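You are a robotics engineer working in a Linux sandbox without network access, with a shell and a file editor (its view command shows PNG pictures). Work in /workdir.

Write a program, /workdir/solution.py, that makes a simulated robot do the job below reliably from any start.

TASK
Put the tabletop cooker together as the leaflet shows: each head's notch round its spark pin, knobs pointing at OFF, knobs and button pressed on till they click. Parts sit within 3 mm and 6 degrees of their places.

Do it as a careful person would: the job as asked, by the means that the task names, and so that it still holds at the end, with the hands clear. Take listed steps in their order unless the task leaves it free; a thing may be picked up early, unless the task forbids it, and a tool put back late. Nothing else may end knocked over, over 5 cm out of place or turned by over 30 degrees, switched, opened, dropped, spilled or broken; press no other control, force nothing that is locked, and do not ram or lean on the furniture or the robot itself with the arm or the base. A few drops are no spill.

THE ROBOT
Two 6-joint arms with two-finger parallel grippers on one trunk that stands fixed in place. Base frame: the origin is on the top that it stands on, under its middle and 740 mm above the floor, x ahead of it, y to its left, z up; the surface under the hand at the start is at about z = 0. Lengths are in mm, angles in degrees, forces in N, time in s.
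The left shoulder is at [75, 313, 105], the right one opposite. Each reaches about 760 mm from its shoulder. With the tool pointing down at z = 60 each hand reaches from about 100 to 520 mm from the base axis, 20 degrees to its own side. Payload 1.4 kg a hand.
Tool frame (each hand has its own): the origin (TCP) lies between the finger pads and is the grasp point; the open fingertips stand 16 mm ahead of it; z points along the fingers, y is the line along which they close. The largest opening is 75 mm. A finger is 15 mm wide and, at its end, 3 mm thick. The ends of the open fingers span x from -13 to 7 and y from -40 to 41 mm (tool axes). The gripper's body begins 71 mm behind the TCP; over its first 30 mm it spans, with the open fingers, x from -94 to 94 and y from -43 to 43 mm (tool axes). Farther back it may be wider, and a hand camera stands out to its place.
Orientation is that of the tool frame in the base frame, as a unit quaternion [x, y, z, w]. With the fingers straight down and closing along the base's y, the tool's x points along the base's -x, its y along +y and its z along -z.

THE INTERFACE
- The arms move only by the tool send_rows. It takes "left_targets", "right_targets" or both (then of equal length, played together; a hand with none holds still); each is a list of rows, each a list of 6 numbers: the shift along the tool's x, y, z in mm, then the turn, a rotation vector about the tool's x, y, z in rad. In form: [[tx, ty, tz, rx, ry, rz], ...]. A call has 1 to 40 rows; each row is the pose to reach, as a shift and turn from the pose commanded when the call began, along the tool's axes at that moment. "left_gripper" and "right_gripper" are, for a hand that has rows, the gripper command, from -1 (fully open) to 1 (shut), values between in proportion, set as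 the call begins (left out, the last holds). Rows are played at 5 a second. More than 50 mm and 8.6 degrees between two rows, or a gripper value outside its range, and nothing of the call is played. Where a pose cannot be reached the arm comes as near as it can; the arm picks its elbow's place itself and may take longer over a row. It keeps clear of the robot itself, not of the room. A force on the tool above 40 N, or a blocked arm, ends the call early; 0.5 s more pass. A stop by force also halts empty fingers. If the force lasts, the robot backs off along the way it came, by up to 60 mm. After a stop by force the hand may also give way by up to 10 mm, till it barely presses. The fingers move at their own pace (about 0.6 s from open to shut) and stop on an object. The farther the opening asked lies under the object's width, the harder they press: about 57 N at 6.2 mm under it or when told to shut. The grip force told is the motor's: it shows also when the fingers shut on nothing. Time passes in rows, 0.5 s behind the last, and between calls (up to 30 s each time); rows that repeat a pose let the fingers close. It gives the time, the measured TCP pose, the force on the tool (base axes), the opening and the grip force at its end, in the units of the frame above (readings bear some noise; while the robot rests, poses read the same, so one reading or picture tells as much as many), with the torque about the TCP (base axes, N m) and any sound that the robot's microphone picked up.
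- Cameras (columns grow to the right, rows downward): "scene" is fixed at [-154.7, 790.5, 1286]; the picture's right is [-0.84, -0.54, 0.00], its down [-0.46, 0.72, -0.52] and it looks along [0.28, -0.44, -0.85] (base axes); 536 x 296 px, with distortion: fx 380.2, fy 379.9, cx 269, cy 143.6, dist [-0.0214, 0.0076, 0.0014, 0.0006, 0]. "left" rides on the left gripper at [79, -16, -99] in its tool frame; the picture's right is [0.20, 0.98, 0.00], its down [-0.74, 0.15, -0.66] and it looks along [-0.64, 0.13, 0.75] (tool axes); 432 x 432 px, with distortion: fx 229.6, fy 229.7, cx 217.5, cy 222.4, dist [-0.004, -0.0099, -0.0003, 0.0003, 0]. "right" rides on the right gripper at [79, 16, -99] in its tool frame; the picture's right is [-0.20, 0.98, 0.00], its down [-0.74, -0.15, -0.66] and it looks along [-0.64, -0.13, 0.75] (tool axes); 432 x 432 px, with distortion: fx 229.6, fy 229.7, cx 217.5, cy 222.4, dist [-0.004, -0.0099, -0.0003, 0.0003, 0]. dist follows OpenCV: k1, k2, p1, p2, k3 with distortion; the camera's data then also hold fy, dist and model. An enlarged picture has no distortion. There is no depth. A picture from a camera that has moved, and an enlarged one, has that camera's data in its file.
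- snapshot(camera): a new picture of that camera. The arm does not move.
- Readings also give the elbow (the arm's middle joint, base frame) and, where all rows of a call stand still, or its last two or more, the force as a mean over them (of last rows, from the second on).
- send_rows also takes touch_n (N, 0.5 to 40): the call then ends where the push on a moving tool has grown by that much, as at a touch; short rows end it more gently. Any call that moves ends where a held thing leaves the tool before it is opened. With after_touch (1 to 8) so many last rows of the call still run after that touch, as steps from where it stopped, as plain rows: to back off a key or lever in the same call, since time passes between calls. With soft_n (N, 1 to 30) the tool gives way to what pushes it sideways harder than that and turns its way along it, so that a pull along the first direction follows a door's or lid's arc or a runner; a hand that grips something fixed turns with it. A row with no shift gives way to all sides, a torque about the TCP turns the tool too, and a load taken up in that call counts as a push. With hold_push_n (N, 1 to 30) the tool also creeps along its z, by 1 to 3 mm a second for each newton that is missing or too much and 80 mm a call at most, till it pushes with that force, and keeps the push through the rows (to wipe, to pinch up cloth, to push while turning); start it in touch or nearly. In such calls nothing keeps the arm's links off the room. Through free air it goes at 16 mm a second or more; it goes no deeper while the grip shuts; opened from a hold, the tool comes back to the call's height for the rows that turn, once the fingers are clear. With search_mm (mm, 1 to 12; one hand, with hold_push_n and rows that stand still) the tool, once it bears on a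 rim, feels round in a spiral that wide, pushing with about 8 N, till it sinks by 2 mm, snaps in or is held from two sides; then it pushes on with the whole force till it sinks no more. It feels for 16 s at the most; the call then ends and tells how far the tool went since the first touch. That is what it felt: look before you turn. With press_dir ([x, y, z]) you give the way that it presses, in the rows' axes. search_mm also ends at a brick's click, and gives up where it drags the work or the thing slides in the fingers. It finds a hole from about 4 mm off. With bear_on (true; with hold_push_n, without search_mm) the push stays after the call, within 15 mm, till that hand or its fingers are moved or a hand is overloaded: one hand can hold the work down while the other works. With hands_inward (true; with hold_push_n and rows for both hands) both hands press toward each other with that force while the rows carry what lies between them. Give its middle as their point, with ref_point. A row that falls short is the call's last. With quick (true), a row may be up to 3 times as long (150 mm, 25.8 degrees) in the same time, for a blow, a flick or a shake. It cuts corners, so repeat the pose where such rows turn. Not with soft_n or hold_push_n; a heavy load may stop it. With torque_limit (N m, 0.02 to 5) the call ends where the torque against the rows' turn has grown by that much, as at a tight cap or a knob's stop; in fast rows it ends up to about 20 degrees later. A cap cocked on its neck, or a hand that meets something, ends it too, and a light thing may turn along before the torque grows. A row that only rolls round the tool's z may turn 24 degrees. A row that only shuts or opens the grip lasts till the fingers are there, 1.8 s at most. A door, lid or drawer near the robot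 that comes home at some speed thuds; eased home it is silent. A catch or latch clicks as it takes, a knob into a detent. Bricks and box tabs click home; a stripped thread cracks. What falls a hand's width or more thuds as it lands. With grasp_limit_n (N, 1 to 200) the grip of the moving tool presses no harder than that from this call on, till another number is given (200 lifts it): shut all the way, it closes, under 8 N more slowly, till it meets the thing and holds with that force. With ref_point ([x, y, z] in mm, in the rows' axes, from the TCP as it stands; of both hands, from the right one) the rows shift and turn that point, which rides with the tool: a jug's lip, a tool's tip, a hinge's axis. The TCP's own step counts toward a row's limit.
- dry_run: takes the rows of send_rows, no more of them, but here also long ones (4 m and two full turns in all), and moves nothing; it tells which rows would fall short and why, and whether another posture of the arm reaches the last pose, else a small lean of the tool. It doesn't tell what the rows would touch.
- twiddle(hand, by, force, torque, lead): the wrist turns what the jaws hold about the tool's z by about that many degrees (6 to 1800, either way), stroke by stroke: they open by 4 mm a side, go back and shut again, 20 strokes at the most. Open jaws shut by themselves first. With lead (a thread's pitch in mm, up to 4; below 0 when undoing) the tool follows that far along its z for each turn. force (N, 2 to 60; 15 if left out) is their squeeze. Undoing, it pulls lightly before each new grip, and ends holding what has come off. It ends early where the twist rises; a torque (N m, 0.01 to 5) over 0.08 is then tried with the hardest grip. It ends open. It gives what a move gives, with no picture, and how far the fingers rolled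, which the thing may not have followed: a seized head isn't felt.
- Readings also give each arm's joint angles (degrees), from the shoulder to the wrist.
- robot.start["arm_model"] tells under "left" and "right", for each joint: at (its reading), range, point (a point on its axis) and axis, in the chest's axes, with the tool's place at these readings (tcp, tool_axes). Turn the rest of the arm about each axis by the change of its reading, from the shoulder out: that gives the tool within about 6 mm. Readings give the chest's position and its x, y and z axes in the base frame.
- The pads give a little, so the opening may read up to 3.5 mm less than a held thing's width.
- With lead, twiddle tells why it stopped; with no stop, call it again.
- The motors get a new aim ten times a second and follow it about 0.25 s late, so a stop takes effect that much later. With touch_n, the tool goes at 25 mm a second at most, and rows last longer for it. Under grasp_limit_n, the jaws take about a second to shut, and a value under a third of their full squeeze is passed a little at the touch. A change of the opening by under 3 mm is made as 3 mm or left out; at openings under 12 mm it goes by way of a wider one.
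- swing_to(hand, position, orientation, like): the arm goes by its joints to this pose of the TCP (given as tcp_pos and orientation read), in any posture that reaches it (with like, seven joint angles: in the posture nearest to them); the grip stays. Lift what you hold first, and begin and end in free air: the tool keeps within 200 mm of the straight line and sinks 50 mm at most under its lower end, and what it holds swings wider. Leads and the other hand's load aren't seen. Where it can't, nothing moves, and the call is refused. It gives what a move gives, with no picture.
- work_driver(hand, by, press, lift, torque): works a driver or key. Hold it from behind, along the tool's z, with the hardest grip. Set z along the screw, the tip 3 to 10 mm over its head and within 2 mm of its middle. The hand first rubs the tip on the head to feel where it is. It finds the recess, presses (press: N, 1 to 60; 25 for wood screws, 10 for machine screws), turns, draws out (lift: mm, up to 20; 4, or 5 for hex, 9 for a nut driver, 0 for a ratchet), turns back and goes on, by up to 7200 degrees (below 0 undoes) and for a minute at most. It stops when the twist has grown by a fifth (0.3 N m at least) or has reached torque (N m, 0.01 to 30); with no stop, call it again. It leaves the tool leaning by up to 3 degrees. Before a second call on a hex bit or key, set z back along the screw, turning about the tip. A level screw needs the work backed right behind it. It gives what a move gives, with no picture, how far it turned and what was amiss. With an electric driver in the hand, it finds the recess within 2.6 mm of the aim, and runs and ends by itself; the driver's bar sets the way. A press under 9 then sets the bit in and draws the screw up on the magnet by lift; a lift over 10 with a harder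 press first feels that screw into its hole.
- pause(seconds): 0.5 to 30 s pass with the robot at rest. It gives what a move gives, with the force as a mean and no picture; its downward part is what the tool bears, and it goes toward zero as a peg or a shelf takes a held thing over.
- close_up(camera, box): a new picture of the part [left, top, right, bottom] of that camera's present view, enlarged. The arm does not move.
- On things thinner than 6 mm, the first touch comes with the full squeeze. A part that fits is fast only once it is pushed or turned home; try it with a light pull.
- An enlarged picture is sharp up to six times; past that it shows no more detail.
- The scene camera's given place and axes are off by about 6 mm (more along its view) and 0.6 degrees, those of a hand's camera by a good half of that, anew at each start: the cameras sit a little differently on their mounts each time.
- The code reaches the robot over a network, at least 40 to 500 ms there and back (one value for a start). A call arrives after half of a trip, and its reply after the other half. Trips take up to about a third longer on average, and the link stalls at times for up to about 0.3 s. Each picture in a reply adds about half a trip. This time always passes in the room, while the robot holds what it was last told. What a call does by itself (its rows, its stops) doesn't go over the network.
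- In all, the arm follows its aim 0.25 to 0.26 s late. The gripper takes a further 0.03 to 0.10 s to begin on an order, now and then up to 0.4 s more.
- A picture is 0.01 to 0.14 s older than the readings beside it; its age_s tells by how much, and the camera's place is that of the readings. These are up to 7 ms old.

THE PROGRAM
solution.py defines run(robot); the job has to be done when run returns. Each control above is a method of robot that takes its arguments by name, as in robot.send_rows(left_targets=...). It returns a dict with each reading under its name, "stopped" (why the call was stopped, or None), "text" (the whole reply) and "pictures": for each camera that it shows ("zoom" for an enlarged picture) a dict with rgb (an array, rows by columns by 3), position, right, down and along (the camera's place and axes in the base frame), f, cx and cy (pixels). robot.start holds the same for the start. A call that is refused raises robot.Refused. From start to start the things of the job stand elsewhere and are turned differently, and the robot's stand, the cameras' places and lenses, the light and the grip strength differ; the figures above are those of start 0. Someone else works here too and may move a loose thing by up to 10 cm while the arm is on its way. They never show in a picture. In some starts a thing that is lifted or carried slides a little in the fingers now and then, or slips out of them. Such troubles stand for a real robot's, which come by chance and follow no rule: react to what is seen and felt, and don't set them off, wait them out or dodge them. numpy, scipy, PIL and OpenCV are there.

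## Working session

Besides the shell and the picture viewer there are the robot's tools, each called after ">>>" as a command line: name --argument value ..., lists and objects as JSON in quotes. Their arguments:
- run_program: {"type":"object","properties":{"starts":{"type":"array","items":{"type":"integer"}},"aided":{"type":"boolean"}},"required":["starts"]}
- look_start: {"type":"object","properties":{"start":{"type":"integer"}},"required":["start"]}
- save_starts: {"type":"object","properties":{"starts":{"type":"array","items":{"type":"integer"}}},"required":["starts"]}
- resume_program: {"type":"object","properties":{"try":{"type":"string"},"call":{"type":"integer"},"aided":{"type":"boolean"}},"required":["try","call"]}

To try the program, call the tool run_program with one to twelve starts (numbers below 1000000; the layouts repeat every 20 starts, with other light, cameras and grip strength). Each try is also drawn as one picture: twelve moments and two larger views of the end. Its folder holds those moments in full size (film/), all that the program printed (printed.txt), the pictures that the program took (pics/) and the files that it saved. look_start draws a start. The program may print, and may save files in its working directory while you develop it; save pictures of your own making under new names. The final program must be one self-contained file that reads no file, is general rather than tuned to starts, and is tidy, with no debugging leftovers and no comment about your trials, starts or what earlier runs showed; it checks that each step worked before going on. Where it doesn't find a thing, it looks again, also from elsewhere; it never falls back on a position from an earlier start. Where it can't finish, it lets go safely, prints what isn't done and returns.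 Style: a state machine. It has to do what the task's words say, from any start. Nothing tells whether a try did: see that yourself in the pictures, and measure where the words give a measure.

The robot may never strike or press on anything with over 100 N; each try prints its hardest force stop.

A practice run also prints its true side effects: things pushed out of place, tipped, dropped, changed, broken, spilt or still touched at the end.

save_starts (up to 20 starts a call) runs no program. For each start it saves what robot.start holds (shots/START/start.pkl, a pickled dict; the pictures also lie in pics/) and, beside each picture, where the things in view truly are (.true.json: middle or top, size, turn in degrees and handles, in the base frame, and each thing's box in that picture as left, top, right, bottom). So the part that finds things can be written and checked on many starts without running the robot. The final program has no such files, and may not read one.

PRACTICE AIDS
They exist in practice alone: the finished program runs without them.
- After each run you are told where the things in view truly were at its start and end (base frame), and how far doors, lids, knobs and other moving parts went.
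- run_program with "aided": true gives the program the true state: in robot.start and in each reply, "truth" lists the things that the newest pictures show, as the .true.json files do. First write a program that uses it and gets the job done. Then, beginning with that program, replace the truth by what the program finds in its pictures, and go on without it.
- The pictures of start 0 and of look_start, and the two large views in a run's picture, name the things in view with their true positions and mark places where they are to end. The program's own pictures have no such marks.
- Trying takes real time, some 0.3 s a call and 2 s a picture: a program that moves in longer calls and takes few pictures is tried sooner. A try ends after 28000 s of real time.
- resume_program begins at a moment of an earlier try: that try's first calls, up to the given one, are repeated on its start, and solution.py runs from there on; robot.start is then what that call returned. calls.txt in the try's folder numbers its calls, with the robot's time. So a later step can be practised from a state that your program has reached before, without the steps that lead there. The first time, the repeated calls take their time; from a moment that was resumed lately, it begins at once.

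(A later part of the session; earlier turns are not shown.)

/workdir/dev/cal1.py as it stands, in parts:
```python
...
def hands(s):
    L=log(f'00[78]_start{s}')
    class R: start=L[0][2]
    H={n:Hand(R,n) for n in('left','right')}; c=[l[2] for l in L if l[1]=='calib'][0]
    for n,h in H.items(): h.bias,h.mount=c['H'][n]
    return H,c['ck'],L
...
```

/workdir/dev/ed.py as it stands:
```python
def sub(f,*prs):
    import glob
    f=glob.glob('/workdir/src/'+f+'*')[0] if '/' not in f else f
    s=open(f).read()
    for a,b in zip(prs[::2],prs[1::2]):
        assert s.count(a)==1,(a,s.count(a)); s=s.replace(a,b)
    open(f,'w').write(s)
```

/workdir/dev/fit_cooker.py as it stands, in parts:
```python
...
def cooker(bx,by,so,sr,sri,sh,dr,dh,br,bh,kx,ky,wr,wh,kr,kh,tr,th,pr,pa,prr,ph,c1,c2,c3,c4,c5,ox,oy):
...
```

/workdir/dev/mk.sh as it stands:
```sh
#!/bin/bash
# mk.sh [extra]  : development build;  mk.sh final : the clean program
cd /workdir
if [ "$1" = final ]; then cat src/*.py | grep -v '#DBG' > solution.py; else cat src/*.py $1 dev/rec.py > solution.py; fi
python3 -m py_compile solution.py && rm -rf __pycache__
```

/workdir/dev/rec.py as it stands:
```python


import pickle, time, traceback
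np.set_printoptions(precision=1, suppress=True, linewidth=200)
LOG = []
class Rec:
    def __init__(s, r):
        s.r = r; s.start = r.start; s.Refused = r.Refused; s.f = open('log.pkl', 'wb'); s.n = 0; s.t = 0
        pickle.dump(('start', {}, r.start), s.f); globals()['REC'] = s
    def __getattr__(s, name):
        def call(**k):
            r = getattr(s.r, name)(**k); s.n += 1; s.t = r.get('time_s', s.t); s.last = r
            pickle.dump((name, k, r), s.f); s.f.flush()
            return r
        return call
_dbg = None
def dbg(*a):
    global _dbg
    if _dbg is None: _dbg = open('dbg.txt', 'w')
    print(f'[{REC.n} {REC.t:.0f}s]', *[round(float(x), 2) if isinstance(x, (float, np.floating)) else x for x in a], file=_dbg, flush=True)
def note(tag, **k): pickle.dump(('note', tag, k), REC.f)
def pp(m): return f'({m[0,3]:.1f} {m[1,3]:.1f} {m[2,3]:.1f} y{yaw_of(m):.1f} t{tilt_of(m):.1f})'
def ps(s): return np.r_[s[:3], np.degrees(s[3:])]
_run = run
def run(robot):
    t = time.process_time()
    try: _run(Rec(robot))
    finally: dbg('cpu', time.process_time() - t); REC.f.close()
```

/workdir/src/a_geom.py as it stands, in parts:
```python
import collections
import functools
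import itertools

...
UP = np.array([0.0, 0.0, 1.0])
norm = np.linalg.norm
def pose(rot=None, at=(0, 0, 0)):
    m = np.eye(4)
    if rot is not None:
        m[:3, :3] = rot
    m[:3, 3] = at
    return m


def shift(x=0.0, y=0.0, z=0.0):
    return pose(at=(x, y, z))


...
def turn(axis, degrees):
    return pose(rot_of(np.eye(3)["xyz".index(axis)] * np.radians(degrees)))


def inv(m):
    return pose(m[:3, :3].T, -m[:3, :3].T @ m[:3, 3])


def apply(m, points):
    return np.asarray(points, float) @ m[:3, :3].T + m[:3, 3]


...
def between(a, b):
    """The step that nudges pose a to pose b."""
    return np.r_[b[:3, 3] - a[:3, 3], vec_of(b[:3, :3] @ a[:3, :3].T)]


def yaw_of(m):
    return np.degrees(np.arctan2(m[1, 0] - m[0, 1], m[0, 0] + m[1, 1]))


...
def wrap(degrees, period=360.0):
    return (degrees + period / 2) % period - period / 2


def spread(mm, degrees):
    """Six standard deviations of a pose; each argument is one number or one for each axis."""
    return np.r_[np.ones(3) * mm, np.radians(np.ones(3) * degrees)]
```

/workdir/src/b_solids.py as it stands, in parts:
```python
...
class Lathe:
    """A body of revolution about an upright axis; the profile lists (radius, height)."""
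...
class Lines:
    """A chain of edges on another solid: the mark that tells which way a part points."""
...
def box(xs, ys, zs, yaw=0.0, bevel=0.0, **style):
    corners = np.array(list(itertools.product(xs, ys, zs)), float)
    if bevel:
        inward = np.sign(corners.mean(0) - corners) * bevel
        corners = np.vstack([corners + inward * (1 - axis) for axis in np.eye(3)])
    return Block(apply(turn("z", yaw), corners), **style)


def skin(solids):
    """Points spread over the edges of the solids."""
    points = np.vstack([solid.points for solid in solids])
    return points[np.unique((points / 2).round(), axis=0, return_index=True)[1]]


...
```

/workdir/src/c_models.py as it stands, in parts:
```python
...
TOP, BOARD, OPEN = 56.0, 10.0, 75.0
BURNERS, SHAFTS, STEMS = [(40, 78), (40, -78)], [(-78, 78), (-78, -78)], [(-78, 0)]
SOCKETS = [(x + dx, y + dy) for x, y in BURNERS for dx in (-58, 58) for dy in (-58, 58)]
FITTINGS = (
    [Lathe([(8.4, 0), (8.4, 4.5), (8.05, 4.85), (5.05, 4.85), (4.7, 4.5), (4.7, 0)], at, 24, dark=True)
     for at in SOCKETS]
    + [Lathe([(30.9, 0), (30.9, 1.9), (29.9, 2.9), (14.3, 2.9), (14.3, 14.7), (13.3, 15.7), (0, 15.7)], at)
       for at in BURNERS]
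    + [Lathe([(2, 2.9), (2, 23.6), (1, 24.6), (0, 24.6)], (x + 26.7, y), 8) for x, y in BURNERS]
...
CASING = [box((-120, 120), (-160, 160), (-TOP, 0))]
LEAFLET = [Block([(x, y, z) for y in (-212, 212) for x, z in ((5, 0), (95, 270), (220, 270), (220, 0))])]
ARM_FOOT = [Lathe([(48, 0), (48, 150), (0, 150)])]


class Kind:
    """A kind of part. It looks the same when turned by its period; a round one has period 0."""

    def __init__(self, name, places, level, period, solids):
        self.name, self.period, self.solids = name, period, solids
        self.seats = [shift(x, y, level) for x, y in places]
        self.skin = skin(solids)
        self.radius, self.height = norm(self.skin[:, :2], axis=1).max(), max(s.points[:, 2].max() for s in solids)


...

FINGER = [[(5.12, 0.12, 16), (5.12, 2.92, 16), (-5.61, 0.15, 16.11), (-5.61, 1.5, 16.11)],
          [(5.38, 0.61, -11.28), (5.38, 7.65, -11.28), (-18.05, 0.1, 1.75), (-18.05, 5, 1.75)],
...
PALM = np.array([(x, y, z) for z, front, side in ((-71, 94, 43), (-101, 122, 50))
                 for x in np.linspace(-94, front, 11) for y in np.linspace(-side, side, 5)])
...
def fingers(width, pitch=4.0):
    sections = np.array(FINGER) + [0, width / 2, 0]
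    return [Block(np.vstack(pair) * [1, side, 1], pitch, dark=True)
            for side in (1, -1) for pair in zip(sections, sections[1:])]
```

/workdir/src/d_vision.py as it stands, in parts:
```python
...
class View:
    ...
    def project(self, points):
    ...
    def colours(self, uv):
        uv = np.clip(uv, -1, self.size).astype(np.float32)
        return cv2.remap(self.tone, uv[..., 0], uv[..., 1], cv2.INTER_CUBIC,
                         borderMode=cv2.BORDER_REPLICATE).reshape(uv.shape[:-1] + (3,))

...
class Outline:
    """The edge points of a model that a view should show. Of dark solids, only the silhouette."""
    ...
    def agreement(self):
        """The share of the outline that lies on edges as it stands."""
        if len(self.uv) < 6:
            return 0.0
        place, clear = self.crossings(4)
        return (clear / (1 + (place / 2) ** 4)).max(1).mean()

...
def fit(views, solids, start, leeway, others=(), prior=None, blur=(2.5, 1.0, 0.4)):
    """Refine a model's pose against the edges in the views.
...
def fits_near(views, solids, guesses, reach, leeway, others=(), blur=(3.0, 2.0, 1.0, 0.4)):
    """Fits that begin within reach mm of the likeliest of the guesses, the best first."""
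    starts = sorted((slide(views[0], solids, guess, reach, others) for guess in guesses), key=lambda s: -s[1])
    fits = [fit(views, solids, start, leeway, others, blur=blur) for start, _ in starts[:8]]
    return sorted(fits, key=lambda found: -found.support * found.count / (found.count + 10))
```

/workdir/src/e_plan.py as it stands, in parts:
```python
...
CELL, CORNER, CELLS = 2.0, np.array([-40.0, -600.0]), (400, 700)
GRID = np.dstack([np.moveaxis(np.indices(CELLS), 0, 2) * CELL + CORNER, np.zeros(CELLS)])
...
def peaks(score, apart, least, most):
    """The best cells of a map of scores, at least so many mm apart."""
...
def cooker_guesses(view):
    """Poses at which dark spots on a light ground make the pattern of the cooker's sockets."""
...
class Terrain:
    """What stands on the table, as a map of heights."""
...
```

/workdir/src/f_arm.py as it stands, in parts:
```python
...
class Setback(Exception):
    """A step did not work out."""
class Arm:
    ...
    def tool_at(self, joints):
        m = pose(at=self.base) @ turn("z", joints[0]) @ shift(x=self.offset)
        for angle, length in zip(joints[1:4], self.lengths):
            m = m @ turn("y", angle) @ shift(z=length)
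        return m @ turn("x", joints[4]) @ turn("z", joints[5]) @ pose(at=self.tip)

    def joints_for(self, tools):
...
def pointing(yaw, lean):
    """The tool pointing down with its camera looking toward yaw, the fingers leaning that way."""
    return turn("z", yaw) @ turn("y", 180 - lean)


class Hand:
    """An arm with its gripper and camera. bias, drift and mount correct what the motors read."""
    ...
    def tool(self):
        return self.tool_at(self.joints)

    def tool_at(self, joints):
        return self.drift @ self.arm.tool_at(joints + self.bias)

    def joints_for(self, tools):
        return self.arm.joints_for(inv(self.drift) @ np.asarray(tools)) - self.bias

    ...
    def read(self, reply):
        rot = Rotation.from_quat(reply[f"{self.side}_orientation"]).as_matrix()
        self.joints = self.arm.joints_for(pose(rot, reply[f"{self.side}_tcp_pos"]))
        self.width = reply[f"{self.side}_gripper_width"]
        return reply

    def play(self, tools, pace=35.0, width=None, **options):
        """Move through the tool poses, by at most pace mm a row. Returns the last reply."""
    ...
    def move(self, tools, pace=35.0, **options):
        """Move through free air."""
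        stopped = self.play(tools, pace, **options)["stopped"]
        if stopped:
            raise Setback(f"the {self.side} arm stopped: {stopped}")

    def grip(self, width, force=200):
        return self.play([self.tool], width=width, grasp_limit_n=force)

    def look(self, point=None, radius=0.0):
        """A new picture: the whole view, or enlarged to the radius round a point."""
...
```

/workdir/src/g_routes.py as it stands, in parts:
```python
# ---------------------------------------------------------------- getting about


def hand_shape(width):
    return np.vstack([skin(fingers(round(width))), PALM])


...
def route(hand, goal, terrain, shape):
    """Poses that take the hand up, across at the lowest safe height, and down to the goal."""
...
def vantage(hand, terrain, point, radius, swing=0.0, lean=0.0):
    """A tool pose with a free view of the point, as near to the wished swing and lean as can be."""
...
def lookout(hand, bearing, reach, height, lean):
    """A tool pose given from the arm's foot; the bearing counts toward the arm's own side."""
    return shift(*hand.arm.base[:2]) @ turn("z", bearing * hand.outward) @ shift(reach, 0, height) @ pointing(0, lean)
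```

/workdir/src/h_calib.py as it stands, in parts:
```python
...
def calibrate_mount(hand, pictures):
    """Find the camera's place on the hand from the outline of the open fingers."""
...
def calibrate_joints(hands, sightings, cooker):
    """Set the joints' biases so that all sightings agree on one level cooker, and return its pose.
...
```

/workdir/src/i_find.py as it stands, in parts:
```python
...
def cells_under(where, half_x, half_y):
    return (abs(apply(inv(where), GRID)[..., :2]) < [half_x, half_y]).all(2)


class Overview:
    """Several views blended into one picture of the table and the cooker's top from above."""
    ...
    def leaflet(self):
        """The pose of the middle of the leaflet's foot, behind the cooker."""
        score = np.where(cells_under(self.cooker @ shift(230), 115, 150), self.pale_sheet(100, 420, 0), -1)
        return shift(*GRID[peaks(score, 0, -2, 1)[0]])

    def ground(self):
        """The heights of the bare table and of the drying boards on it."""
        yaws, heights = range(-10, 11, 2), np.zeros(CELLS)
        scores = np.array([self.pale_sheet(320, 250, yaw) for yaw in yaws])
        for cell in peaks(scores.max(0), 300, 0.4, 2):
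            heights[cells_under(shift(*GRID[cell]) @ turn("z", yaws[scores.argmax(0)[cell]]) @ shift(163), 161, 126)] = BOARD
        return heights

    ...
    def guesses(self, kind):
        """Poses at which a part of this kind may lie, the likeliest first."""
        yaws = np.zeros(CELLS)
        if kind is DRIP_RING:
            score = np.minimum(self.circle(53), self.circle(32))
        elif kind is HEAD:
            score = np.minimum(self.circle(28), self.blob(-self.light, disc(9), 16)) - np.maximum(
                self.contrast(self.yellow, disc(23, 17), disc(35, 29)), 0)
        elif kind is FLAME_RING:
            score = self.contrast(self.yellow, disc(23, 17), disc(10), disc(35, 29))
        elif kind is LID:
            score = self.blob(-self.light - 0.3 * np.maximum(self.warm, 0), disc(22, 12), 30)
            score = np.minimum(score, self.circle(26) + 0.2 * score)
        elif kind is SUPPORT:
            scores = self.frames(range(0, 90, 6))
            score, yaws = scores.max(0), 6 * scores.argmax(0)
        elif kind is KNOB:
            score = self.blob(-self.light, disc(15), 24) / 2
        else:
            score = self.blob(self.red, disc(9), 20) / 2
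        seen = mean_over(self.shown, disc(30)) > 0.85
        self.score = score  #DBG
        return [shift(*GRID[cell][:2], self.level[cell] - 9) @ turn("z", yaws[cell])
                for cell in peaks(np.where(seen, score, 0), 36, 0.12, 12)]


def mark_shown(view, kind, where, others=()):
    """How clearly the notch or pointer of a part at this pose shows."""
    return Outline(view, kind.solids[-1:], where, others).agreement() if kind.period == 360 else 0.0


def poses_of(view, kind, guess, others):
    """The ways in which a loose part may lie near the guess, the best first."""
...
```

```bash
cd /workdir/dev && python3 - <<'E'
from ed import sub
sub('a_','import collections\n','import collections\nimport enum\n')
s=open('/workdir/src/c_models.py').read()
a=s.index('class Kind:'); b=s.index('FINGER = ')
s=s[:a]+'''# A way to hold a part: the point between the pads, the level that the fingertips keep above, the
# part's width there, and the step in which the hold may be turned round the part.
Hold = collections.namedtuple("Hold", "point tips width step")


class Kind:
    """A kind of part. It looks the same when turned by its period; a round one has period 0.

    It sits at the level over the cooker's top. On its way down it meets a pin or a rim at each
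    of the heights over its seat that entries lists.
    """

    def __init__(self, name, places, level, entries, period, holds, solids):
        self.name, self.entries, self.period, self.holds, self.solids = name, entries, period, holds, solids
        self.seats = [shift(x, y, level) for x, y in places]
        self.skin = skin(solids)
        self.radius, self.height = norm(self.skin[:, :2], axis=1).max(), max(s.points[:, 2].max() for s in solids)
        self.middle = UP * self.height / 2


DRIP_RING = Kind("drip ring", BURNERS, 0.0, (24.6, 2.9), 0, [Hold((0, y, 9), 4.5, 2, 15) for y in (-53, 53)], [
    Lathe([(54, 0), (54, 11), (52.4, 11), (52, 3), (31, 3), (31, 0)], count=72, plain=(3, 5))])
HEAD = Kind("burner head", BURNERS, 2.9, (21.7, 12.8), 360, [Hold((0, 0, 9), 3, 57, 10)], [
    Lathe([(28.8, 0), (28.8, 13.3), (27.8, 14.3), (16.85, 14.3), (16.85, 19.5), (15.85, 20.5), (11.8, 20.5), (11.8, 0)],
          plain=(7,), notch=(20, 5.7)),
    Lines([(27.1, 5.7, 14.3), (21.9, 5.7, 14.3), (21.9, -5.7, 14.3), (27.1, -5.7, 14.3)])])
FLAME_RING = Kind("flame ring", BURNERS, 17.0, (7,), 0, [Hold((0, 0, 9), 3, 46, 15)], [
    Lathe([(23.1, 0.4), (23.1, 13.7), (22.6, 14.2), (18.25, 14.2), (17.4, 13.4), (17.4, 0.7)])])
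LID = Kind("lid", BURNERS, 24.3, (6.7,), 0, [Hold((0, 0, 9.5), 2.5, 52, 15)], [
    Lathe([(0, 0), (16, 0), (16, 6.7), (24.1, 6.7), (26, 8.6), (26, 10.1), (24.1, 12), (0, 12)], count=72, dark=True)])
SUPPORT = Kind("pan support", BURNERS, 0.0, (4.9,), 90, [Hold((x, 0, 41), 31, 6, 90) for x in (-40, 42)], [
    solid for yaw in (0, 90, 180, 270) for solid in (
        box((54.3, 61.7), (-61.7, 61.7), (16.5, 24), yaw, 0.8, dark=True),
        box((54.3, 61.7), (-2.85, 2.85), (16.5, 46), yaw, 0.8, dark=True),
        box((30.2, 61.7), (-2.85, 2.85), (36.4, 46), yaw, 0.8, dark=True),
        Lathe([(0, 0), (1.9, 0), (3.8, 1.9), (3.8, 17.5), (0, 17.5)], turn("z", yaw)[:2, :2] @ [58, 58], 12, True))])
KNOB = Kind("knob", SHAFTS, 0.8, (12,), 360, [Hold((0, 0, 22), 14.5, 12, 180), Hold((0, 0, 9), 3, 35, 10)], [
    Lathe([(0, 0), (17, 0), (17.65, 0.65), (17.65, 12.25), (17, 12.9), (0, 12.9)], dark=True),
    box((-17.85, 17.85), (-5.8, 5.8), (11.9, 27), bevel=1.6, dark=True, pitch=1.5),
    Lines([(16.8, 1.3, 27), (3.8, 1.3, 27), (3.8, -1.3, 27), (16.8, -1.3, 27)])])
BUTTON = Kind("spark button", STEMS, 0.8, (12,), 0, [Hold((0, 0, 12), 5, 20, 15)], [
    Lathe([(10, 0), (10, 16.8), (8.8, 18), (8, 18), (0, 18)], count=36)])
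ORDER = [DRIP_RING, HEAD, FLAME_RING, LID, SUPPORT, KNOB, BUTTON]
STEPS = [(kind, index) for kind in ORDER for index in range(len(kind.seats))]
RESTS_ON = {FLAME_RING: HEAD, LID: FLAME_RING}

'''+s[b:]
s=s.replace('[(40, 78), (40, -78)], [(-78, 78), (-78, -78)]','[(40, -78), (40, 78)], [(-78, -78), (-78, 78)]')
s=s.replace('''ARM_FOOT = [Lathe([(48, 0), (48, 150), (0, 150)])]

''','''ARM_FOOT = [Lathe([(48, 0), (48, 150), (0, 150)])]
POST = [Lathe([(45, 0), (45, 300), (0, 300)])]
''')
open('/workdir/src/c_models.py','w').write(s)
sub('i_','''    return Outline(view, kind.solids[-1:], where, others).agreement() if kind.period == 360 else 0.0
''','''    if kind is KNOB:
        lines = [[(x, y, 27) for x in (6, 9, 12, 15)] for y in (0, -2.9, 2.9)]
        stripe, *sides = np.log(np.maximum(view.colours(view.project(apply(where, lines))).mean(2), 0) + 10)
        return np.clip(2 * (stripe - np.max(sides, 0)), 0, 1).mean()
    return Outline(view, kind.solids[-1:], where).agreement() if kind is HEAD else 1.0
''','def mark_shown(view, kind, where, others=()):','def mark_shown(view, kind, where):')
sub('f_','''    def grip(self''','''    def reach(self, tool, within=1.0, tries=3, pace=12.0):
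        """Move to a pose, and add what the soft joints leave undone."""
        for _ in range(tries):
            self.move([tool], pace)
            if norm(between(self.tool, tool) / spread(within, within)) < 1:
                break

    def settle(self, tool):
        """Come down to a pose with every joint going the same way each time, to take up their play."""
        self.move([self.tool_at(self.joints_for(tool) + [0.7, -0.8, -1.0, 3, 2, 2]), shift(z=4) @ tool, tool], 8)

    def grip(self''')
E
cat > ../src/j_moves.py <<'E'
# ---------------------------------------------------------------- choosing how to move a part

GAP, STAND_OFF, DETOUR = 7.0, 32.0, 6.0

# A way to take a part to a goal: grasp is the tool's pose in the part's frame.
Move = collections.namedtuple("Move", "cost hand hold grasp goal")


@functools.lru_cache(maxsize=None)
def grasps(hold):
    """Tool poses in the part's frame, and a cost for each."""
    tools, costs = [], []
    for yaw, lean in itertools.product(range(0, 360, hold.step), range(-30, 41, 5)):
        past = (hold.point[2] - hold.tips - 5.4 * abs(np.sin(np.radians(lean)))) / np.cos(np.radians(lean))
        tools.append(turn("z", yaw) @ shift(*hold.point) @ pointing(0, lean) @ shift(z=past - 16))
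        costs.append(abs(lean - 2) / 15 + max(0, lean - 20, -10 - lean) / 4 + hold.width / 15)
    return np.array(tools), np.array(costs)


def strain(hand, tools, width, terrain, lift):
    """How awkward it is to stand at each tool pose and to rise from it; infinite where it can't be done."""
    slack = np.min([hand.slack(m) for m in (tools, shift(z=lift) @ tools, tools @ shift(z=-STAND_OFF))], axis=0)
    cost, able = np.full(slack.shape, np.inf), slack > 0
    shape = hand_shape(min(OPEN, width + 2 * GAP))
    able[able] = terrain.room(tools[able], shape, 2) > 0
    _, _, elbow, _, sway, roll = hand.joints_for(tools[able]).T
    cost[able] = (abs(sway) / 20 + (roll / 70) ** 2 + np.maximum(0, 35 - elbow) / 10 + np.maximum(0, 5 - slack[able]) / 2
                  + np.clip(-terrain.room(tools[able], shape, 8), 0, 3))
    return cost


def best_move(hands, kind, start, goals, terrain, lift, onward=0.0):
    """The easiest move from the start to one of the goals; onward is a further cost for each goal."""
    best, goals = Move(np.inf, None, None, None, None), np.array(goals)
    for hand, hold in itertools.product(hands, kind.holds):
        tools, cost = grasps(hold)
        cost = cost + strain(hand, start @ tools, hold.width, terrain, 20)
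        for i in np.argsort(cost):
            if cost[i] + np.min(onward) >= best.cost:
                break
            total = cost[i] + onward + strain(hand, goals @ tools[i], hold.width, terrain, lift)
            if total.min() < best.cost:
                best = Move(total.min(), hand, hold, tools[i], goals[total.argmin()])
    return best


def move_to_seat(hands, kind, start, seat, terrain):
    goals = [seat @ turn("z", yaw) for yaw in range(0, 360, kind.period or 15)]
    return best_move(hands, kind, start, goals, terrain, kind.entries[0] + 20)


def move_to_rest(hands, kind, start, seat, terrain, spots):
    """The move to one of the free spots from which the part is then most easily seated."""
    @functools.lru_cache(maxsize=None)
    def onward(spot, yaw):
        cost = move_to_seat(hands, kind, spots[spot] @ turn("z", yaw), seat, terrain).cost
        return min(cost, 40 + norm(between(spots[spot], seat)[:2]) / 50)

    choices = list(itertools.product(range(len(spots)), range(0, 360, 30)))
    if not choices:
        return Move(np.inf, None, None, None, None)
    return best_move(hands, kind, start, [spots[spot] @ turn("z", yaw) for spot, yaw in choices], terrain, 25,
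                     np.array([DETOUR + onward(spot, yaw % (kind.period or 30)) for spot, yaw in choices]))


def free_spots(terrain, cooker, radius):
    """Level places with room for a part: on the boards, and on the table before the cooker."""
    spots = []
    for level, area in ((BOARD, True), (0.0, cells_under(cooker @ shift(-190), 70, 160))):
        room = cv2.distanceTransform(np.uint8((terrain.heights == level) & area), cv2.DIST_L2, 5) * CELL
        spots += [shift(*GRID[cell] + UP * level) for cell in peaks(room, 55, radius + 10, 10)]
    return spots


E
cat > ../src/k_job.py <<'E'
# ---------------------------------------------------------------- the job


class Part:
    """A loose part, and where it was last seen."""

    def __init__(self, kind, where):
        self.kind, self.pose = kind, where

    def distance(self, where):
        return norm(self.pose[:2, 3] - where[:2, 3])


class Bench:
    """The hands and what they know of the table: they travel over it and look at things."""

    def __init__(self, robot):
        self.hands = [Hand(robot, side) for side in ("left", "right")]
        self.cooker, self.leaflet, self.ground = None, None, np.full(CELLS, 60.0)
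        self.loose, self.seated = [], {}

    def parts(self):
        return self.loose + [Part(kind, self.cooker @ where) for (kind, _), where in self.seated.items()]

    def terrain(self):
        bodies = [(CASING + FITTINGS, self.cooker), (LEAFLET, self.leaflet), (POST, np.eye(4))]
        bodies += [(ARM_FOOT, shift(*hand.arm.base[:2])) for hand in self.hands]
        return Terrain(bodies + [(part.kind.solids, part.pose) for part in self.parts()], self.ground)

    def around(self, where):
        """The bodies that may hide a loose part at this pose."""
        return [(CASING + FITTINGS, self.cooker)] + [(part.kind.solids, part.pose) for part in self.parts()
                                                     if part.distance(where) < 170]

    def travel(self, hand, goal, load=np.zeros((0, 3))):
        """Take a hand to a pose, with the other hand out of its way. load: points on what it holds."""
        for other in self.hands:
            if other is not hand and other.arm.bearing(other.tool[:3, 3]) * other.outward < 10:
                if (other.tool[1, 3] - goal[1, 3]) * other.outward < 380:
                    self.park(other)
        shape = np.vstack([hand_shape(hand.width), load])
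        hand.move(route(hand, goal, self.terrain(), shape))

    def park(self, hand):
        hand.move(route(hand, lookout(hand, 20, 240, 220, 15), self.terrain(), hand_shape(hand.width)))

    def view_from(self, point, radius, swing=0.0):
        """Bring the hand that is best placed to a vantage of the point; None if neither has one."""
        for hand in sorted(self.hands, key=lambda hand: norm(point - hand.arm.base)):
            goal = vantage(hand, self.terrain(), point, radius, swing)
            if goal is not None:
                self.travel(hand, goal)
                return hand
        return None

    def examine(self, kind, guess):
        """Look closely at a guess. Returns the pose of the part, or None if none of this kind is there."""
        point, others = apply(guess, kind.middle), self.around(guess)
        hand = self.view_from(point, kind.radius)
        if hand is None:
            return None
        view = hand.look(point, kind.radius + 24)
        rated = [(found.support * (0.5 + 0.5 * mark_shown(view, kind, found.pose)), found.pose)
                 for found in poses_of(view, kind, guess, others) if found.count > 25]
        rated.sort(key=lambda entry: -entry[0])
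        dbg('examine', kind.name, pp(guess), [(round(r, 2), pp(m)) for r, m in rated[:2]])  #DBG
        if not rated or rated[0][0] < 0.45:
            return None
        if kind is LID or rated[0][0] < 0.7:
            point = apply(rated[0][1], kind.middle)
            hand = self.view_from(point, kind.radius, 45 * np.sign(self.cooker[1, 3] - point[1])) or hand
            view = hand.look(point, kind.radius + 16)
            rated = [((rating + fits_near([view], kind.solids, [where], 8, spread(4, 1), others)[0].support) / 2, where)
                     for rating, where in rated]
            dbg('   again', [(round(r, 2), pp(m)) for r, m in rated])  #DBG
        rating, where = max(rated, key=lambda entry: entry[0])
        return where if rating > 0.53 else None

    def sight(self, hand, kind, guess, cooker, reach):
        """The fits of a part and of the cooker under it, both seen from where the hand stands."""
        views = [hand.look(apply(guess, kind.middle), kind.radius + reach + 6), hand.look()]
        seated = [(other.solids, cooker @ where) for (other, _), where in self.seated.items()]
        blur = (2.0, 1.0, 0.4) if reach > 4 else (1.0, 0.4)
        base = fits_near(views[::-1], FITTINGS, [cooker], reach, spread(4, 0.7), seated + [(kind.solids, guess)], blur)[0]
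        others = [(solids, base.pose @ inv(cooker) @ where) for solids, where in seated + [(FITTINGS, cooker)]]
        part = fits_near(views[:1], kind.solids, [guess], reach, spread(4, 4), others, blur)[0]
        dbg('sight', kind.name, pp(inv(base.pose) @ part.pose), part.support, part.count, '| cooker', ps(between(self.cooker, base.pose)), base.support, base.count)  #DBG
        note('sight', n=REC.n, side=hand.side, kind=kind.name, guess=guess, cooker=cooker, base=tuple(base), part=tuple(part), width=hand.width, tool=hand.tool, seated={(k.name, i): m for (k, i), m in self.seated.items()}, state=STATE[0])  #DBG
        return part, base


State = enum.Enum("State", "FIND_COOKER CALIBRATE SURVEY PLAN GRASP CARRY SEAT PRESS SET_DOWN RELEASE CHECK RECOVER FINISH DONE")
STATE = [None]  #DBG


class Job:
    """The state machine. Each state is the method of its name, which returns the next state."""

    def __init__(self, robot):
        self.robot, self.bench = robot, Bench(robot)
        self.setbacks = 0
        self.step = self.part = self.move = self.held = self.seen = None
        self.direct = False

    def run(self):
        state = State.FIND_COOKER
        while state is not State.DONE:
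            dbg('==', state.name); STATE[0] = state.name  #DBG
            try:
                state = getattr(self, state.name.lower())()
            except (Setback, self.robot.Refused) as trouble:
                print(f"{state.name}: {trouble}")
                dbg('SETBACK', trouble)  #DBG
                self.setbacks += 1
                state = State.DONE if state is State.FINISH else State.RECOVER if self.setbacks < 6 else State.FINISH

    def find_cooker(self):
        bench = self.bench
        for hand in bench.hands:
            hand.move([lookout(hand, 20, 240, 220, 15)], width=OPEN)
        for hand in bench.hands:
            for bearing in (-35, -55, -15, 20):
                hand.move([lookout(hand, bearing, 240, 220, 15)])
                view = hand.look()
                for guess in cooker_guesses(view):
                    found = cooker_near(view, guess, 12)
                    dbg('cooker', pp(found.pose), found.support, found.count)  #DBG
                    if found.support > 0.5:
                        bench.cooker = shift(*found.pose[:2, 3], TOP) @ turn("z", yaw_of(found.pose))
                        bench.leaflet = bench.cooker @ shift(150, 0, -TOP)
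                        return State.CALIBRATE
        raise Setback("the cooker is not in view")

    def calibrate(self):
        bench, sightings = self.bench, []
        for hand in bench.hands:
            pictures, seen = [], bench.cooker
            for x, y, swing, lean in ((20, 50, 0, 10), (20, 50, 45, 15), (20, 50, -45, 15), (-20, 0, 0, 30), (-40, 60, 0, 0)):
                goal = vantage(hand, bench.terrain(), apply(bench.cooker, [x, y * hand.outward, 0]), 65, swing, lean)
                if goal is None:
                    continue
                bench.travel(hand, goal)
                wide = hand.look()
                pictures.append(wide.picture)
                found = cooker_near(wide, seen, 35)
                dbg('calib', hand.side, pp(found.pose), found.support, found.count)  #DBG
                if found.support > 0.45:
                    near = hand.look(apply(found.pose, [0, 60 * hand.outward, 0]), 90)
                    found = fit([near, wide], FITTINGS, found.pose, spread(3, 1), blur=(1.0, 0.4))
                    sightings.append((hand, hand.joints, inv(near.camera) @ found.pose, found.doubt))
                    seen = found.pose
            support = calibrate_mount(hand, [hand.look(hand.tool[:3, 3], 45).picture] + pictures)
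            if support < 0.3 or sum(by is hand for by, *_ in sightings) < 3:
                raise Setback(f"the {hand.side} camera could not be calibrated")
        bench.cooker = calibrate_joints(bench.hands, sightings, bench.cooker)
        note('calib', ck=bench.cooker, H={h.side: (h.bias, h.drift, h.mount) for h in bench.hands})  #DBG
        return State.SURVEY

    def survey(self):
        bench, views = self.bench, []
        for hand, place in itertools.product(bench.hands[::-1], LOOKOUTS):
            goal = lookout(hand, *place)
            if goal[1, 3] > -420:
                bench.travel(hand, goal)
                views.append(hand.look())
        note('survey', n=REC.n, count=len(views))  #DBG
        overview = Overview(views, bench.cooker)
        bench.leaflet, boards = overview.leaflet(), overview.ground()
        known, bench.loose, bench.ground = bench.loose, [], np.full(CELLS, 60.0)
        for kind in ORDER:
            for guess in overview.guesses(kind):
                parts = bench.parts()
                if sum(part.kind is kind for part in parts) == len(kind.seats):
                    break
                x, y, _ = apply(inv(bench.leaflet), guess[:3, 3])
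                if (x > 10 and abs(y) < 210) or any(part.distance(guess) < min(part.kind.radius, 70) for part in parts):
                    continue
                same = [part.pose for part in known if part.kind is kind and part.distance(guess) < 12]
                where = same[0] if same else bench.examine(kind, guess)
                if where is not None:
                    bench.loose.append(Part(kind, where))
        bench.ground = boards
        note('loose', parts=[(p.kind.name, p.pose) for p in bench.loose], ground=boards, leaflet=bench.leaflet)  #DBG
        return State.PLAN

    def plan(self):
        bench = self.bench
        self.step = next((step for step in STEPS if step not in bench.seated), None)
        if self.step is None:
            return State.FINISH
        kind, index = self.step
        parts = [part for part in bench.loose if part.kind is kind]
        if not parts:
            raise Setback(f"no loose {kind.name} is in view")
        self.part = min(parts, key=lambda part: part.pose[1, 3])
        bench.loose.remove(self.part)
        terrain, seat = bench.terrain(), bench.cooker @ kind.seats[index]
        bench.loose.append(self.part)
        self.move = direct = move_to_seat(bench.hands, kind, self.part.pose, seat, terrain)
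        if direct.cost > DETOUR + 5:
            spots = free_spots(terrain, bench.cooker, kind.radius)
            self.move = min(direct, move_to_rest(bench.hands, kind, self.part.pose, seat, terrain, spots),
                            key=lambda move: move.cost)
        if self.move.hand is None:
            raise Setback(f"no hand can take the {kind.name}")
        self.direct = self.move is direct
        dbg('plan', kind.name, index, pp(self.part.pose), self.move.hand.side, 'cost', direct.cost, self.move.cost, 'grasp', pp(self.move.grasp), 'goal', pp(self.move.goal), self.move.hand.joints_for([self.part.pose @ self.move.grasp, self.move.goal @ self.move.grasp]).round().tolist())  #DBG
        return State.GRASP

    def grasp(self):
        bench, part, kind, (_, hand, hold, grasp, _) = self.bench, self.part, self.part.kind, self.move
        hand.grip(min(OPEN, hold.width + 2 * GAP))
        bench.travel(hand, part.pose @ grasp @ shift(z=-STAND_OFF - 10))
        hand.reach(part.pose @ grasp @ shift(z=-STAND_OFF), 2.0)
        bench.loose.remove(part)
        view = hand.look(apply(part.pose, kind.middle), kind.radius + 14)
        found = fits_near([view], kind.solids, [part.pose], 8, spread(3, 2), bench.around(part.pose), (2.0, 1.0, 0.4))[0]
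        dbg('pre', ps(between(part.pose, found.pose)), found.support, found.count)  #DBG
        note('pre', n=REC.n, side=hand.side, kind=kind.name, part=tuple(found), guess=part.pose, width=hand.width)  #DBG
        if found.support < 0.4:
            raise Setback(f"the {kind.name} is no longer where it was")
        hand.move([found.pose @ grasp @ shift(z=-STAND_OFF + 8)], 12)
        hand.reach(found.pose @ grasp, 1.2)
        dbg('at', ps(between(np.eye(4), inv(found.pose @ grasp) @ hand.tool)))  #DBG
        self.held = inv(hand.tool) @ found.pose
        self.held[1, 3] = inv(grasp)[1, 3]
        hand.grip(0)
        dbg('width', hand.width, REC.last[hand.side + '_grasp_force'])  #DBG
        if abs(hand.width - hold.width) > 6:
            raise Setback(f"the fingers missed the {kind.name}")
        hand.move([shift(z=20) @ hand.tool], 10)
        return State.CARRY

    def carry(self):
        kind, hand = self.part.kind, self.move.hand
        above = shift(z=14 + (kind.entries[0] if self.direct else 0))
        self.bench.travel(hand, above @ self.move.goal @ inv(self.held), apply(self.held, kind.skin))
        self.seen = self.bench.cooker
        return State.SEAT if self.direct else State.SET_DOWN

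    def target(self, where):
        """The pose on the cooker at which the part of this step sits, turned as little from where as can be."""
        kind, index = self.step
        seat = kind.seats[index].copy()
        if kind in RESTS_ON:
            seat[:2, 3] = self.bench.seated[RESTS_ON[kind], index][:2, 3]
        yaw = yaw_of(inv(self.seen) @ where)
        return self.seen @ seat @ turn("z", yaw - wrap(yaw, kind.period) if kind.period else yaw)

    def aim(self, reach):
        """Look at the held part over the cooker. Returns the tool pose that seats it, and the part's way there."""
        hand = self.move.hand
        part, base = self.bench.sight(hand, self.part.kind, hand.tool @ self.held, self.seen, reach)
        if part.support < 0.35 or base.support < 0.35:
            raise Setback(f"the {self.part.kind.name} and its seat are not both in view")
        dbg('   held', ps(between(self.held, inv(hand.tool) @ part.pose)), 'way', ps(between(part.pose, self.target(part.pose))) if setattr(self, 'seen', base.pose) is None else 0, hand.width)  #DBG
        self.held, self.seen = inv(hand.tool) @ part.pose, base.pose
        return self.target(part.pose) @ inv(self.held), between(part.pose, self.target(part.pose))

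    def seat(self):
        kind, hand = self.part.kind, self.move.hand
        home, way = self.aim(10)
        for entry in kind.entries[:-1]:
            for _ in range(4):
                hand.settle(shift(z=entry + 4) @ home)
                home, way = self.aim(4)
                if norm(way[:2]) < 1.3:
                    break
        for attempt in range(4):
            for tries in range(6):
                if len(kind.entries) > 1:
                    hand.move([shift(z=kind.entries[-1] + z) @ home for z in (8, 2.5)], 5)
                else:
                    hand.settle(shift(z=kind.entries[-1] + 2.5) @ home)
                home, way = self.aim(4)
                if norm(way[:2]) + norm(way[3:]) * kind.radius / 2 < 0.7 + 0.15 * tries:
                    break
            hand.play([shift(z=-6) @ home], 3)
            left = hand.tool[2, 3] - home[2, 3]
            dbg('lowered', ps(between(home, hand.tool)), REC.last[hand.side + '_contact_force'], sound())  #DBG
            if kind in (KNOB, BUTTON):
                self.aim(4)  #DBG
                if left < kind.entries[-1] - 2:
                    return State.PRESS
            elif left < 1.5:
                self.aim(4)  #DBG
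                hand.play([shift(z=4) @ hand.tool])
                return State.RELEASE
            hand.play([shift(z=left + 6) @ hand.tool])
            home, way = self.aim(4)
        raise Setback(f"the {kind.name} does not go down")

    def press(self):
        hand = self.move.hand
        for force in (12, 20, 29):
            hand.play([hand.tool] * 10, hold_push_n=force, press_dir=(-hand.tool[2, :3]).tolist())
            dbg('pressed', force, pp(hand.tool), REC.last[hand.side + '_contact_force'], sound())  #DBG
            clicked = 'click' in REC.last['text']
            self.aim(6)
            if clicked:
                break
        hand.play([hand.tool] * 12, hold_push_n=1, press_dir=(-hand.tool[2, :3]).tolist())
        dbg('eased', pp(hand.tool), REC.last[hand.side + '_contact_force'], sound())  #DBG
        return State.RELEASE

    def set_down(self):
        hand = self.move.hand
        home = self.move.goal @ inv(self.held)
        hand.reach(shift(z=8) @ home, 1.5)
        hand.play([shift(z=-7) @ home], 4)
        self.part.pose = self.move.goal
        self.part.pose[:2, 3] = (hand.tool @ self.held)[:2, 3]
        hand.play([shift(z=max(0, hand.tool[2, 3] - home[2, 3] + 4)) @ hand.tool])
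        return State.RELEASE

    def release(self):
        hand = self.move.hand
        hand.grip(min(OPEN, self.move.hold.width + 2 * GAP))
        self.held = None
        hand.reach(hand.tool @ shift(z=-STAND_OFF), 5.0)
        if self.direct:
            return State.CHECK
        self.bench.loose.append(self.part)
        return State.PLAN

    def check(self):
        bench, (kind, index), hand = self.bench, self.step, self.move.hand
        seat = bench.cooker @ kind.seats[index]
        hand.grip(OPEN)
        bench.travel(hand, vantage(hand, bench.terrain(), apply(seat, kind.middle), kind.radius))
        part, base = bench.sight(hand, kind, seat, bench.cooker, 8)
        where = inv(base.pose) @ part.pose
        dbg('CHECK', kind.name, index, ps(between(kind.seats[index], where)), part.support)  #DBG
        bench.seated[self.step] = where
        return State.PLAN

    def recover(self):
        if self.bench.cooker is None:
            return State.FIND_COOKER
        if self.held is not None:
            return State.FINISH
        return State.SURVEY

    def finish(self):
        for hand in self.bench.hands:
            hand.grip(min(OPEN, hand.width + 2 * GAP))
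            self.bench.park(hand)
        missing = [kind.name for kind, index in STEPS if (kind, index) not in self.bench.seated]
        print("Not fitted: " + ", ".join(missing) if missing else "The cooker is put together.")
        return State.DONE


def run(robot):
    Job(robot).run()
E
python3 - <<'E'
from ed import sub
sub('i_','''def mark_shown(''','''def cooker_near(view, guess, reach):
    """The fit of the cooker from a rough guess, in a view whose camera may be some degrees off."""
    guesses = [guess @ turn(axis, angle) for axis in "xyz" for angle in (-4, 4)]
    found = fits_near([view], FITTINGS, guesses, reach, spread(15, 4), blur=(4, 2.5, 1.2, 0.6))[0]
    return fit([view], FITTINGS, found.pose, spread(15, 4), blur=(2.5, 1.2, 0.6))


def mark_shown(''')
sub('g_','''def hand_shape(width):
    return np.vstack([skin(fingers(round(width))), PALM])
''','''# Places from which the table is surveyed: bearing, reach, height and lean.
LOOKOUTS = [(-50, 170, 160, 0), (-5, 170, 160, 0), (40, 170, 160, 0), (40, 240, 220, 15), (5, 240, 220, 15),
            (-30, 240, 220, 15), (-20, 370, 205, 20), (15, 370, 205, 20)]


@functools.lru_cache(maxsize=None)
def hand_shape(width):
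    return np.vstack([skin(fingers(round(width))), PALM + 5 * UP])
''','getting about\n\n\n','getting about\n\n')
sub('/workdir/dev/rec.py','def note(','''def sound(): return [l for l in REC.last['text'].split('\\n') if not l.startswith(('left_','right_','time','chest','left joints','right joints'))]
def note(''')
E
./mk.sh
```

```text
(no output)
```

>>> run_program --starts '[2,17]' --aided true

```text
start 2: the program ran to its end; ended at 314 s after 301 calls; force stops 0; side effects: none; picture: runs/010_start2/film.png
truly, at the start (base frame, mm): tabletop cooker middle [381.0, 87.0, 41.0], turned -88.0 degrees; drip ring middle [234.0, 459.0, 16.0], turned -90.0 degrees; burner head middle [413.0, 312.0, 20.0], turned -115.0 degrees; flame ring middle [333.0, 312.0, 17.0], turned -90.0 degrees; burner lid middle [253.0, 312.0, 16.0], turned -90.0 degrees; pan support middle [438.0, 442.0, 33.0], turned -173.0 degrees; drip ring middle [204.0, -339.0, 16.0], turned 53.0 degrees; burner head middle [380.0, -163.0, 20.0], turned -69.0 degrees; flame ring middle [358.0, -279.0, 17.0], turned -4.0 degrees; burner lid middle [220.0, -152.0, 16.0], turned -94.0 degrees; pan support middle [457.0, -323.0, 28.0], turned -92.0 degrees; cooker knob middle [557.0, 393.0, 14.0], turned -86.0 degrees; cooker knob middle [459.0, -169.0, 24.0], turned -94.0 degrees; spark button middle [325.0, 471.0, 19.0], turned -38.0 degrees; drying board middle [334.0, -243.0, 5.0], turned -94.0 degrees; drying board middle [373.0, 395.0, 5.0], turned -90.0 degrees
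truly, at the end (base frame, mm): tabletop cooker middle [381.0, 87.0, 41.0], turned -88.0 degrees; drip ring middle [406.0, 166.0, 62.0], turned -146.0 degrees; burner head middle [406.0, 166.0, 70.0], turned -88.0 degrees; flame ring middle [330.0, 311.0, 17.0], turned -90.0 degrees; burner lid middle [253.0, 312.0, 16.0], turned -90.0 degrees; pan support middle [438.0, 442.0, 33.0], turned -173.0 degrees; drip ring middle [412.0, 10.0, 62.0], turned 146.0 degrees; burner head middle [413.0, 10.0, 70.0], turned -88.0 degrees; flame ring middle [412.0, 10.0, 81.0], turned 29.0 degrees; burner lid middle [220.0, -152.0, 16.0], turned -94.0 degrees; pan support middle [457.0, -323.0, 28.0], turned -92.0 degrees; cooker knob middle [557.0, 393.0, 14.0], turned -86.0 degrees; cooker knob middle [459.0, -169.0, 24.0], turned -94.0 degrees; spark button middle [325.0, 471.0, 19.0], turned -38.0 degrees; drying board middle [373.0, 395.0, 5.0], turned -90.0 degrees; drying board middle [334.0, -243.0, 5.0], turned -94.0 degrees
CARRY: the left arm stopped: stopped in row 6 (left hand): the held thing left the tool; the commanded pose is now the measured one
Not fitted: flame ring, lid, lid, pan support, pan support, knob, knob, spark button

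start 17: the program ran to its end; ended at 464 s after 394 calls; force stops 0; side effects: none; picture: runs/010_start17/film.png
truly, at the start (base frame, mm): tabletop cooker middle [351.0, 85.0, 41.0], turned -87.0 degrees; drip ring middle [253.0, 488.0, 16.0], turned -67.0 degrees; burner head middle [424.0, 334.0, 20.0], turned 91.0 degrees; flame ring middle [329.0, 323.0, 17.0], turned -91.0 degrees; burner lid middle [249.0, 324.0, 16.0], turned -91.0 degrees; pan support middle [453.0, 478.0, 33.0], turned -10.0 degrees; drip ring middle [227.0, -315.0, 16.0], turned -12.0 degrees; burner head middle [401.0, -181.0, 20.0], turned -70.0 degrees; flame ring middle [362.0, -333.0, 17.0], turned 23.0 degrees; burner lid middle [241.0, -168.0, 16.0], turned -95.0 degrees; pan support middle [509.0, -349.0, 28.0], turned 29.0 degrees; cooker knob middle [489.0, 321.0, 24.0], turned -91.0 degrees; cooker knob middle [480.0, -188.0, 24.0], turned -95.0 degrees; spark button middle [250.0, 375.0, 19.0], turned 90.0 degrees; drying board middle [354.0, -261.0, 5.0], turned -95.0 degrees; drying board middle [370.0, 405.0, 5.0], turned -91.0 degrees
truly, at the end (base frame, mm): tabletop cooker middle [351.0, 85.0, 41.0], turned -87.0 degrees; drip ring middle [375.0, 165.0, 62.0], turned -127.0 degrees; burner head middle [374.0, 164.0, 70.0], turned -87.0 degrees; flame ring middle [329.0, 323.0, 17.0], turned -91.0 degrees; burner lid middle [249.0, 324.0, 16.0], turned -91.0 degrees; pan support middle [453.0, 478.0, 33.0], turned -10.0 degrees; flame ring middle [362.0, -333.0, 17.0], turned 23.0 degrees; burner lid middle [241.0, -168.0, 16.0], turned -95.0 degrees; pan support middle [509.0, -349.0, 28.0], turned 29.0 degrees; cooker knob middle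 [489.0, 321.0, 24.0], turned -91.0 degrees; cooker knob middle [480.0, -188.0, 24.0], turned -95.0 degrees; spark button middle [250.0, 375.0, 19.0], turned 90.0 degrees; drying board middle [370.0, 405.0, 5.0], turned -91.0 degrees; drying board middle [354.0, -261.0, 5.0], turned -95.0 degrees
PLAN: no hand can take the flame ring
PLAN: no hand can take the flame ring
PLAN: no hand can take the flame ring
PLAN: no hand can take the flame ring
PLAN: no hand can take the flame ring
PLAN: no hand can take the flame ring
Not fitted: flame ring, flame ring, lid, lid, pan support, pan support, knob, knob, spark button
```

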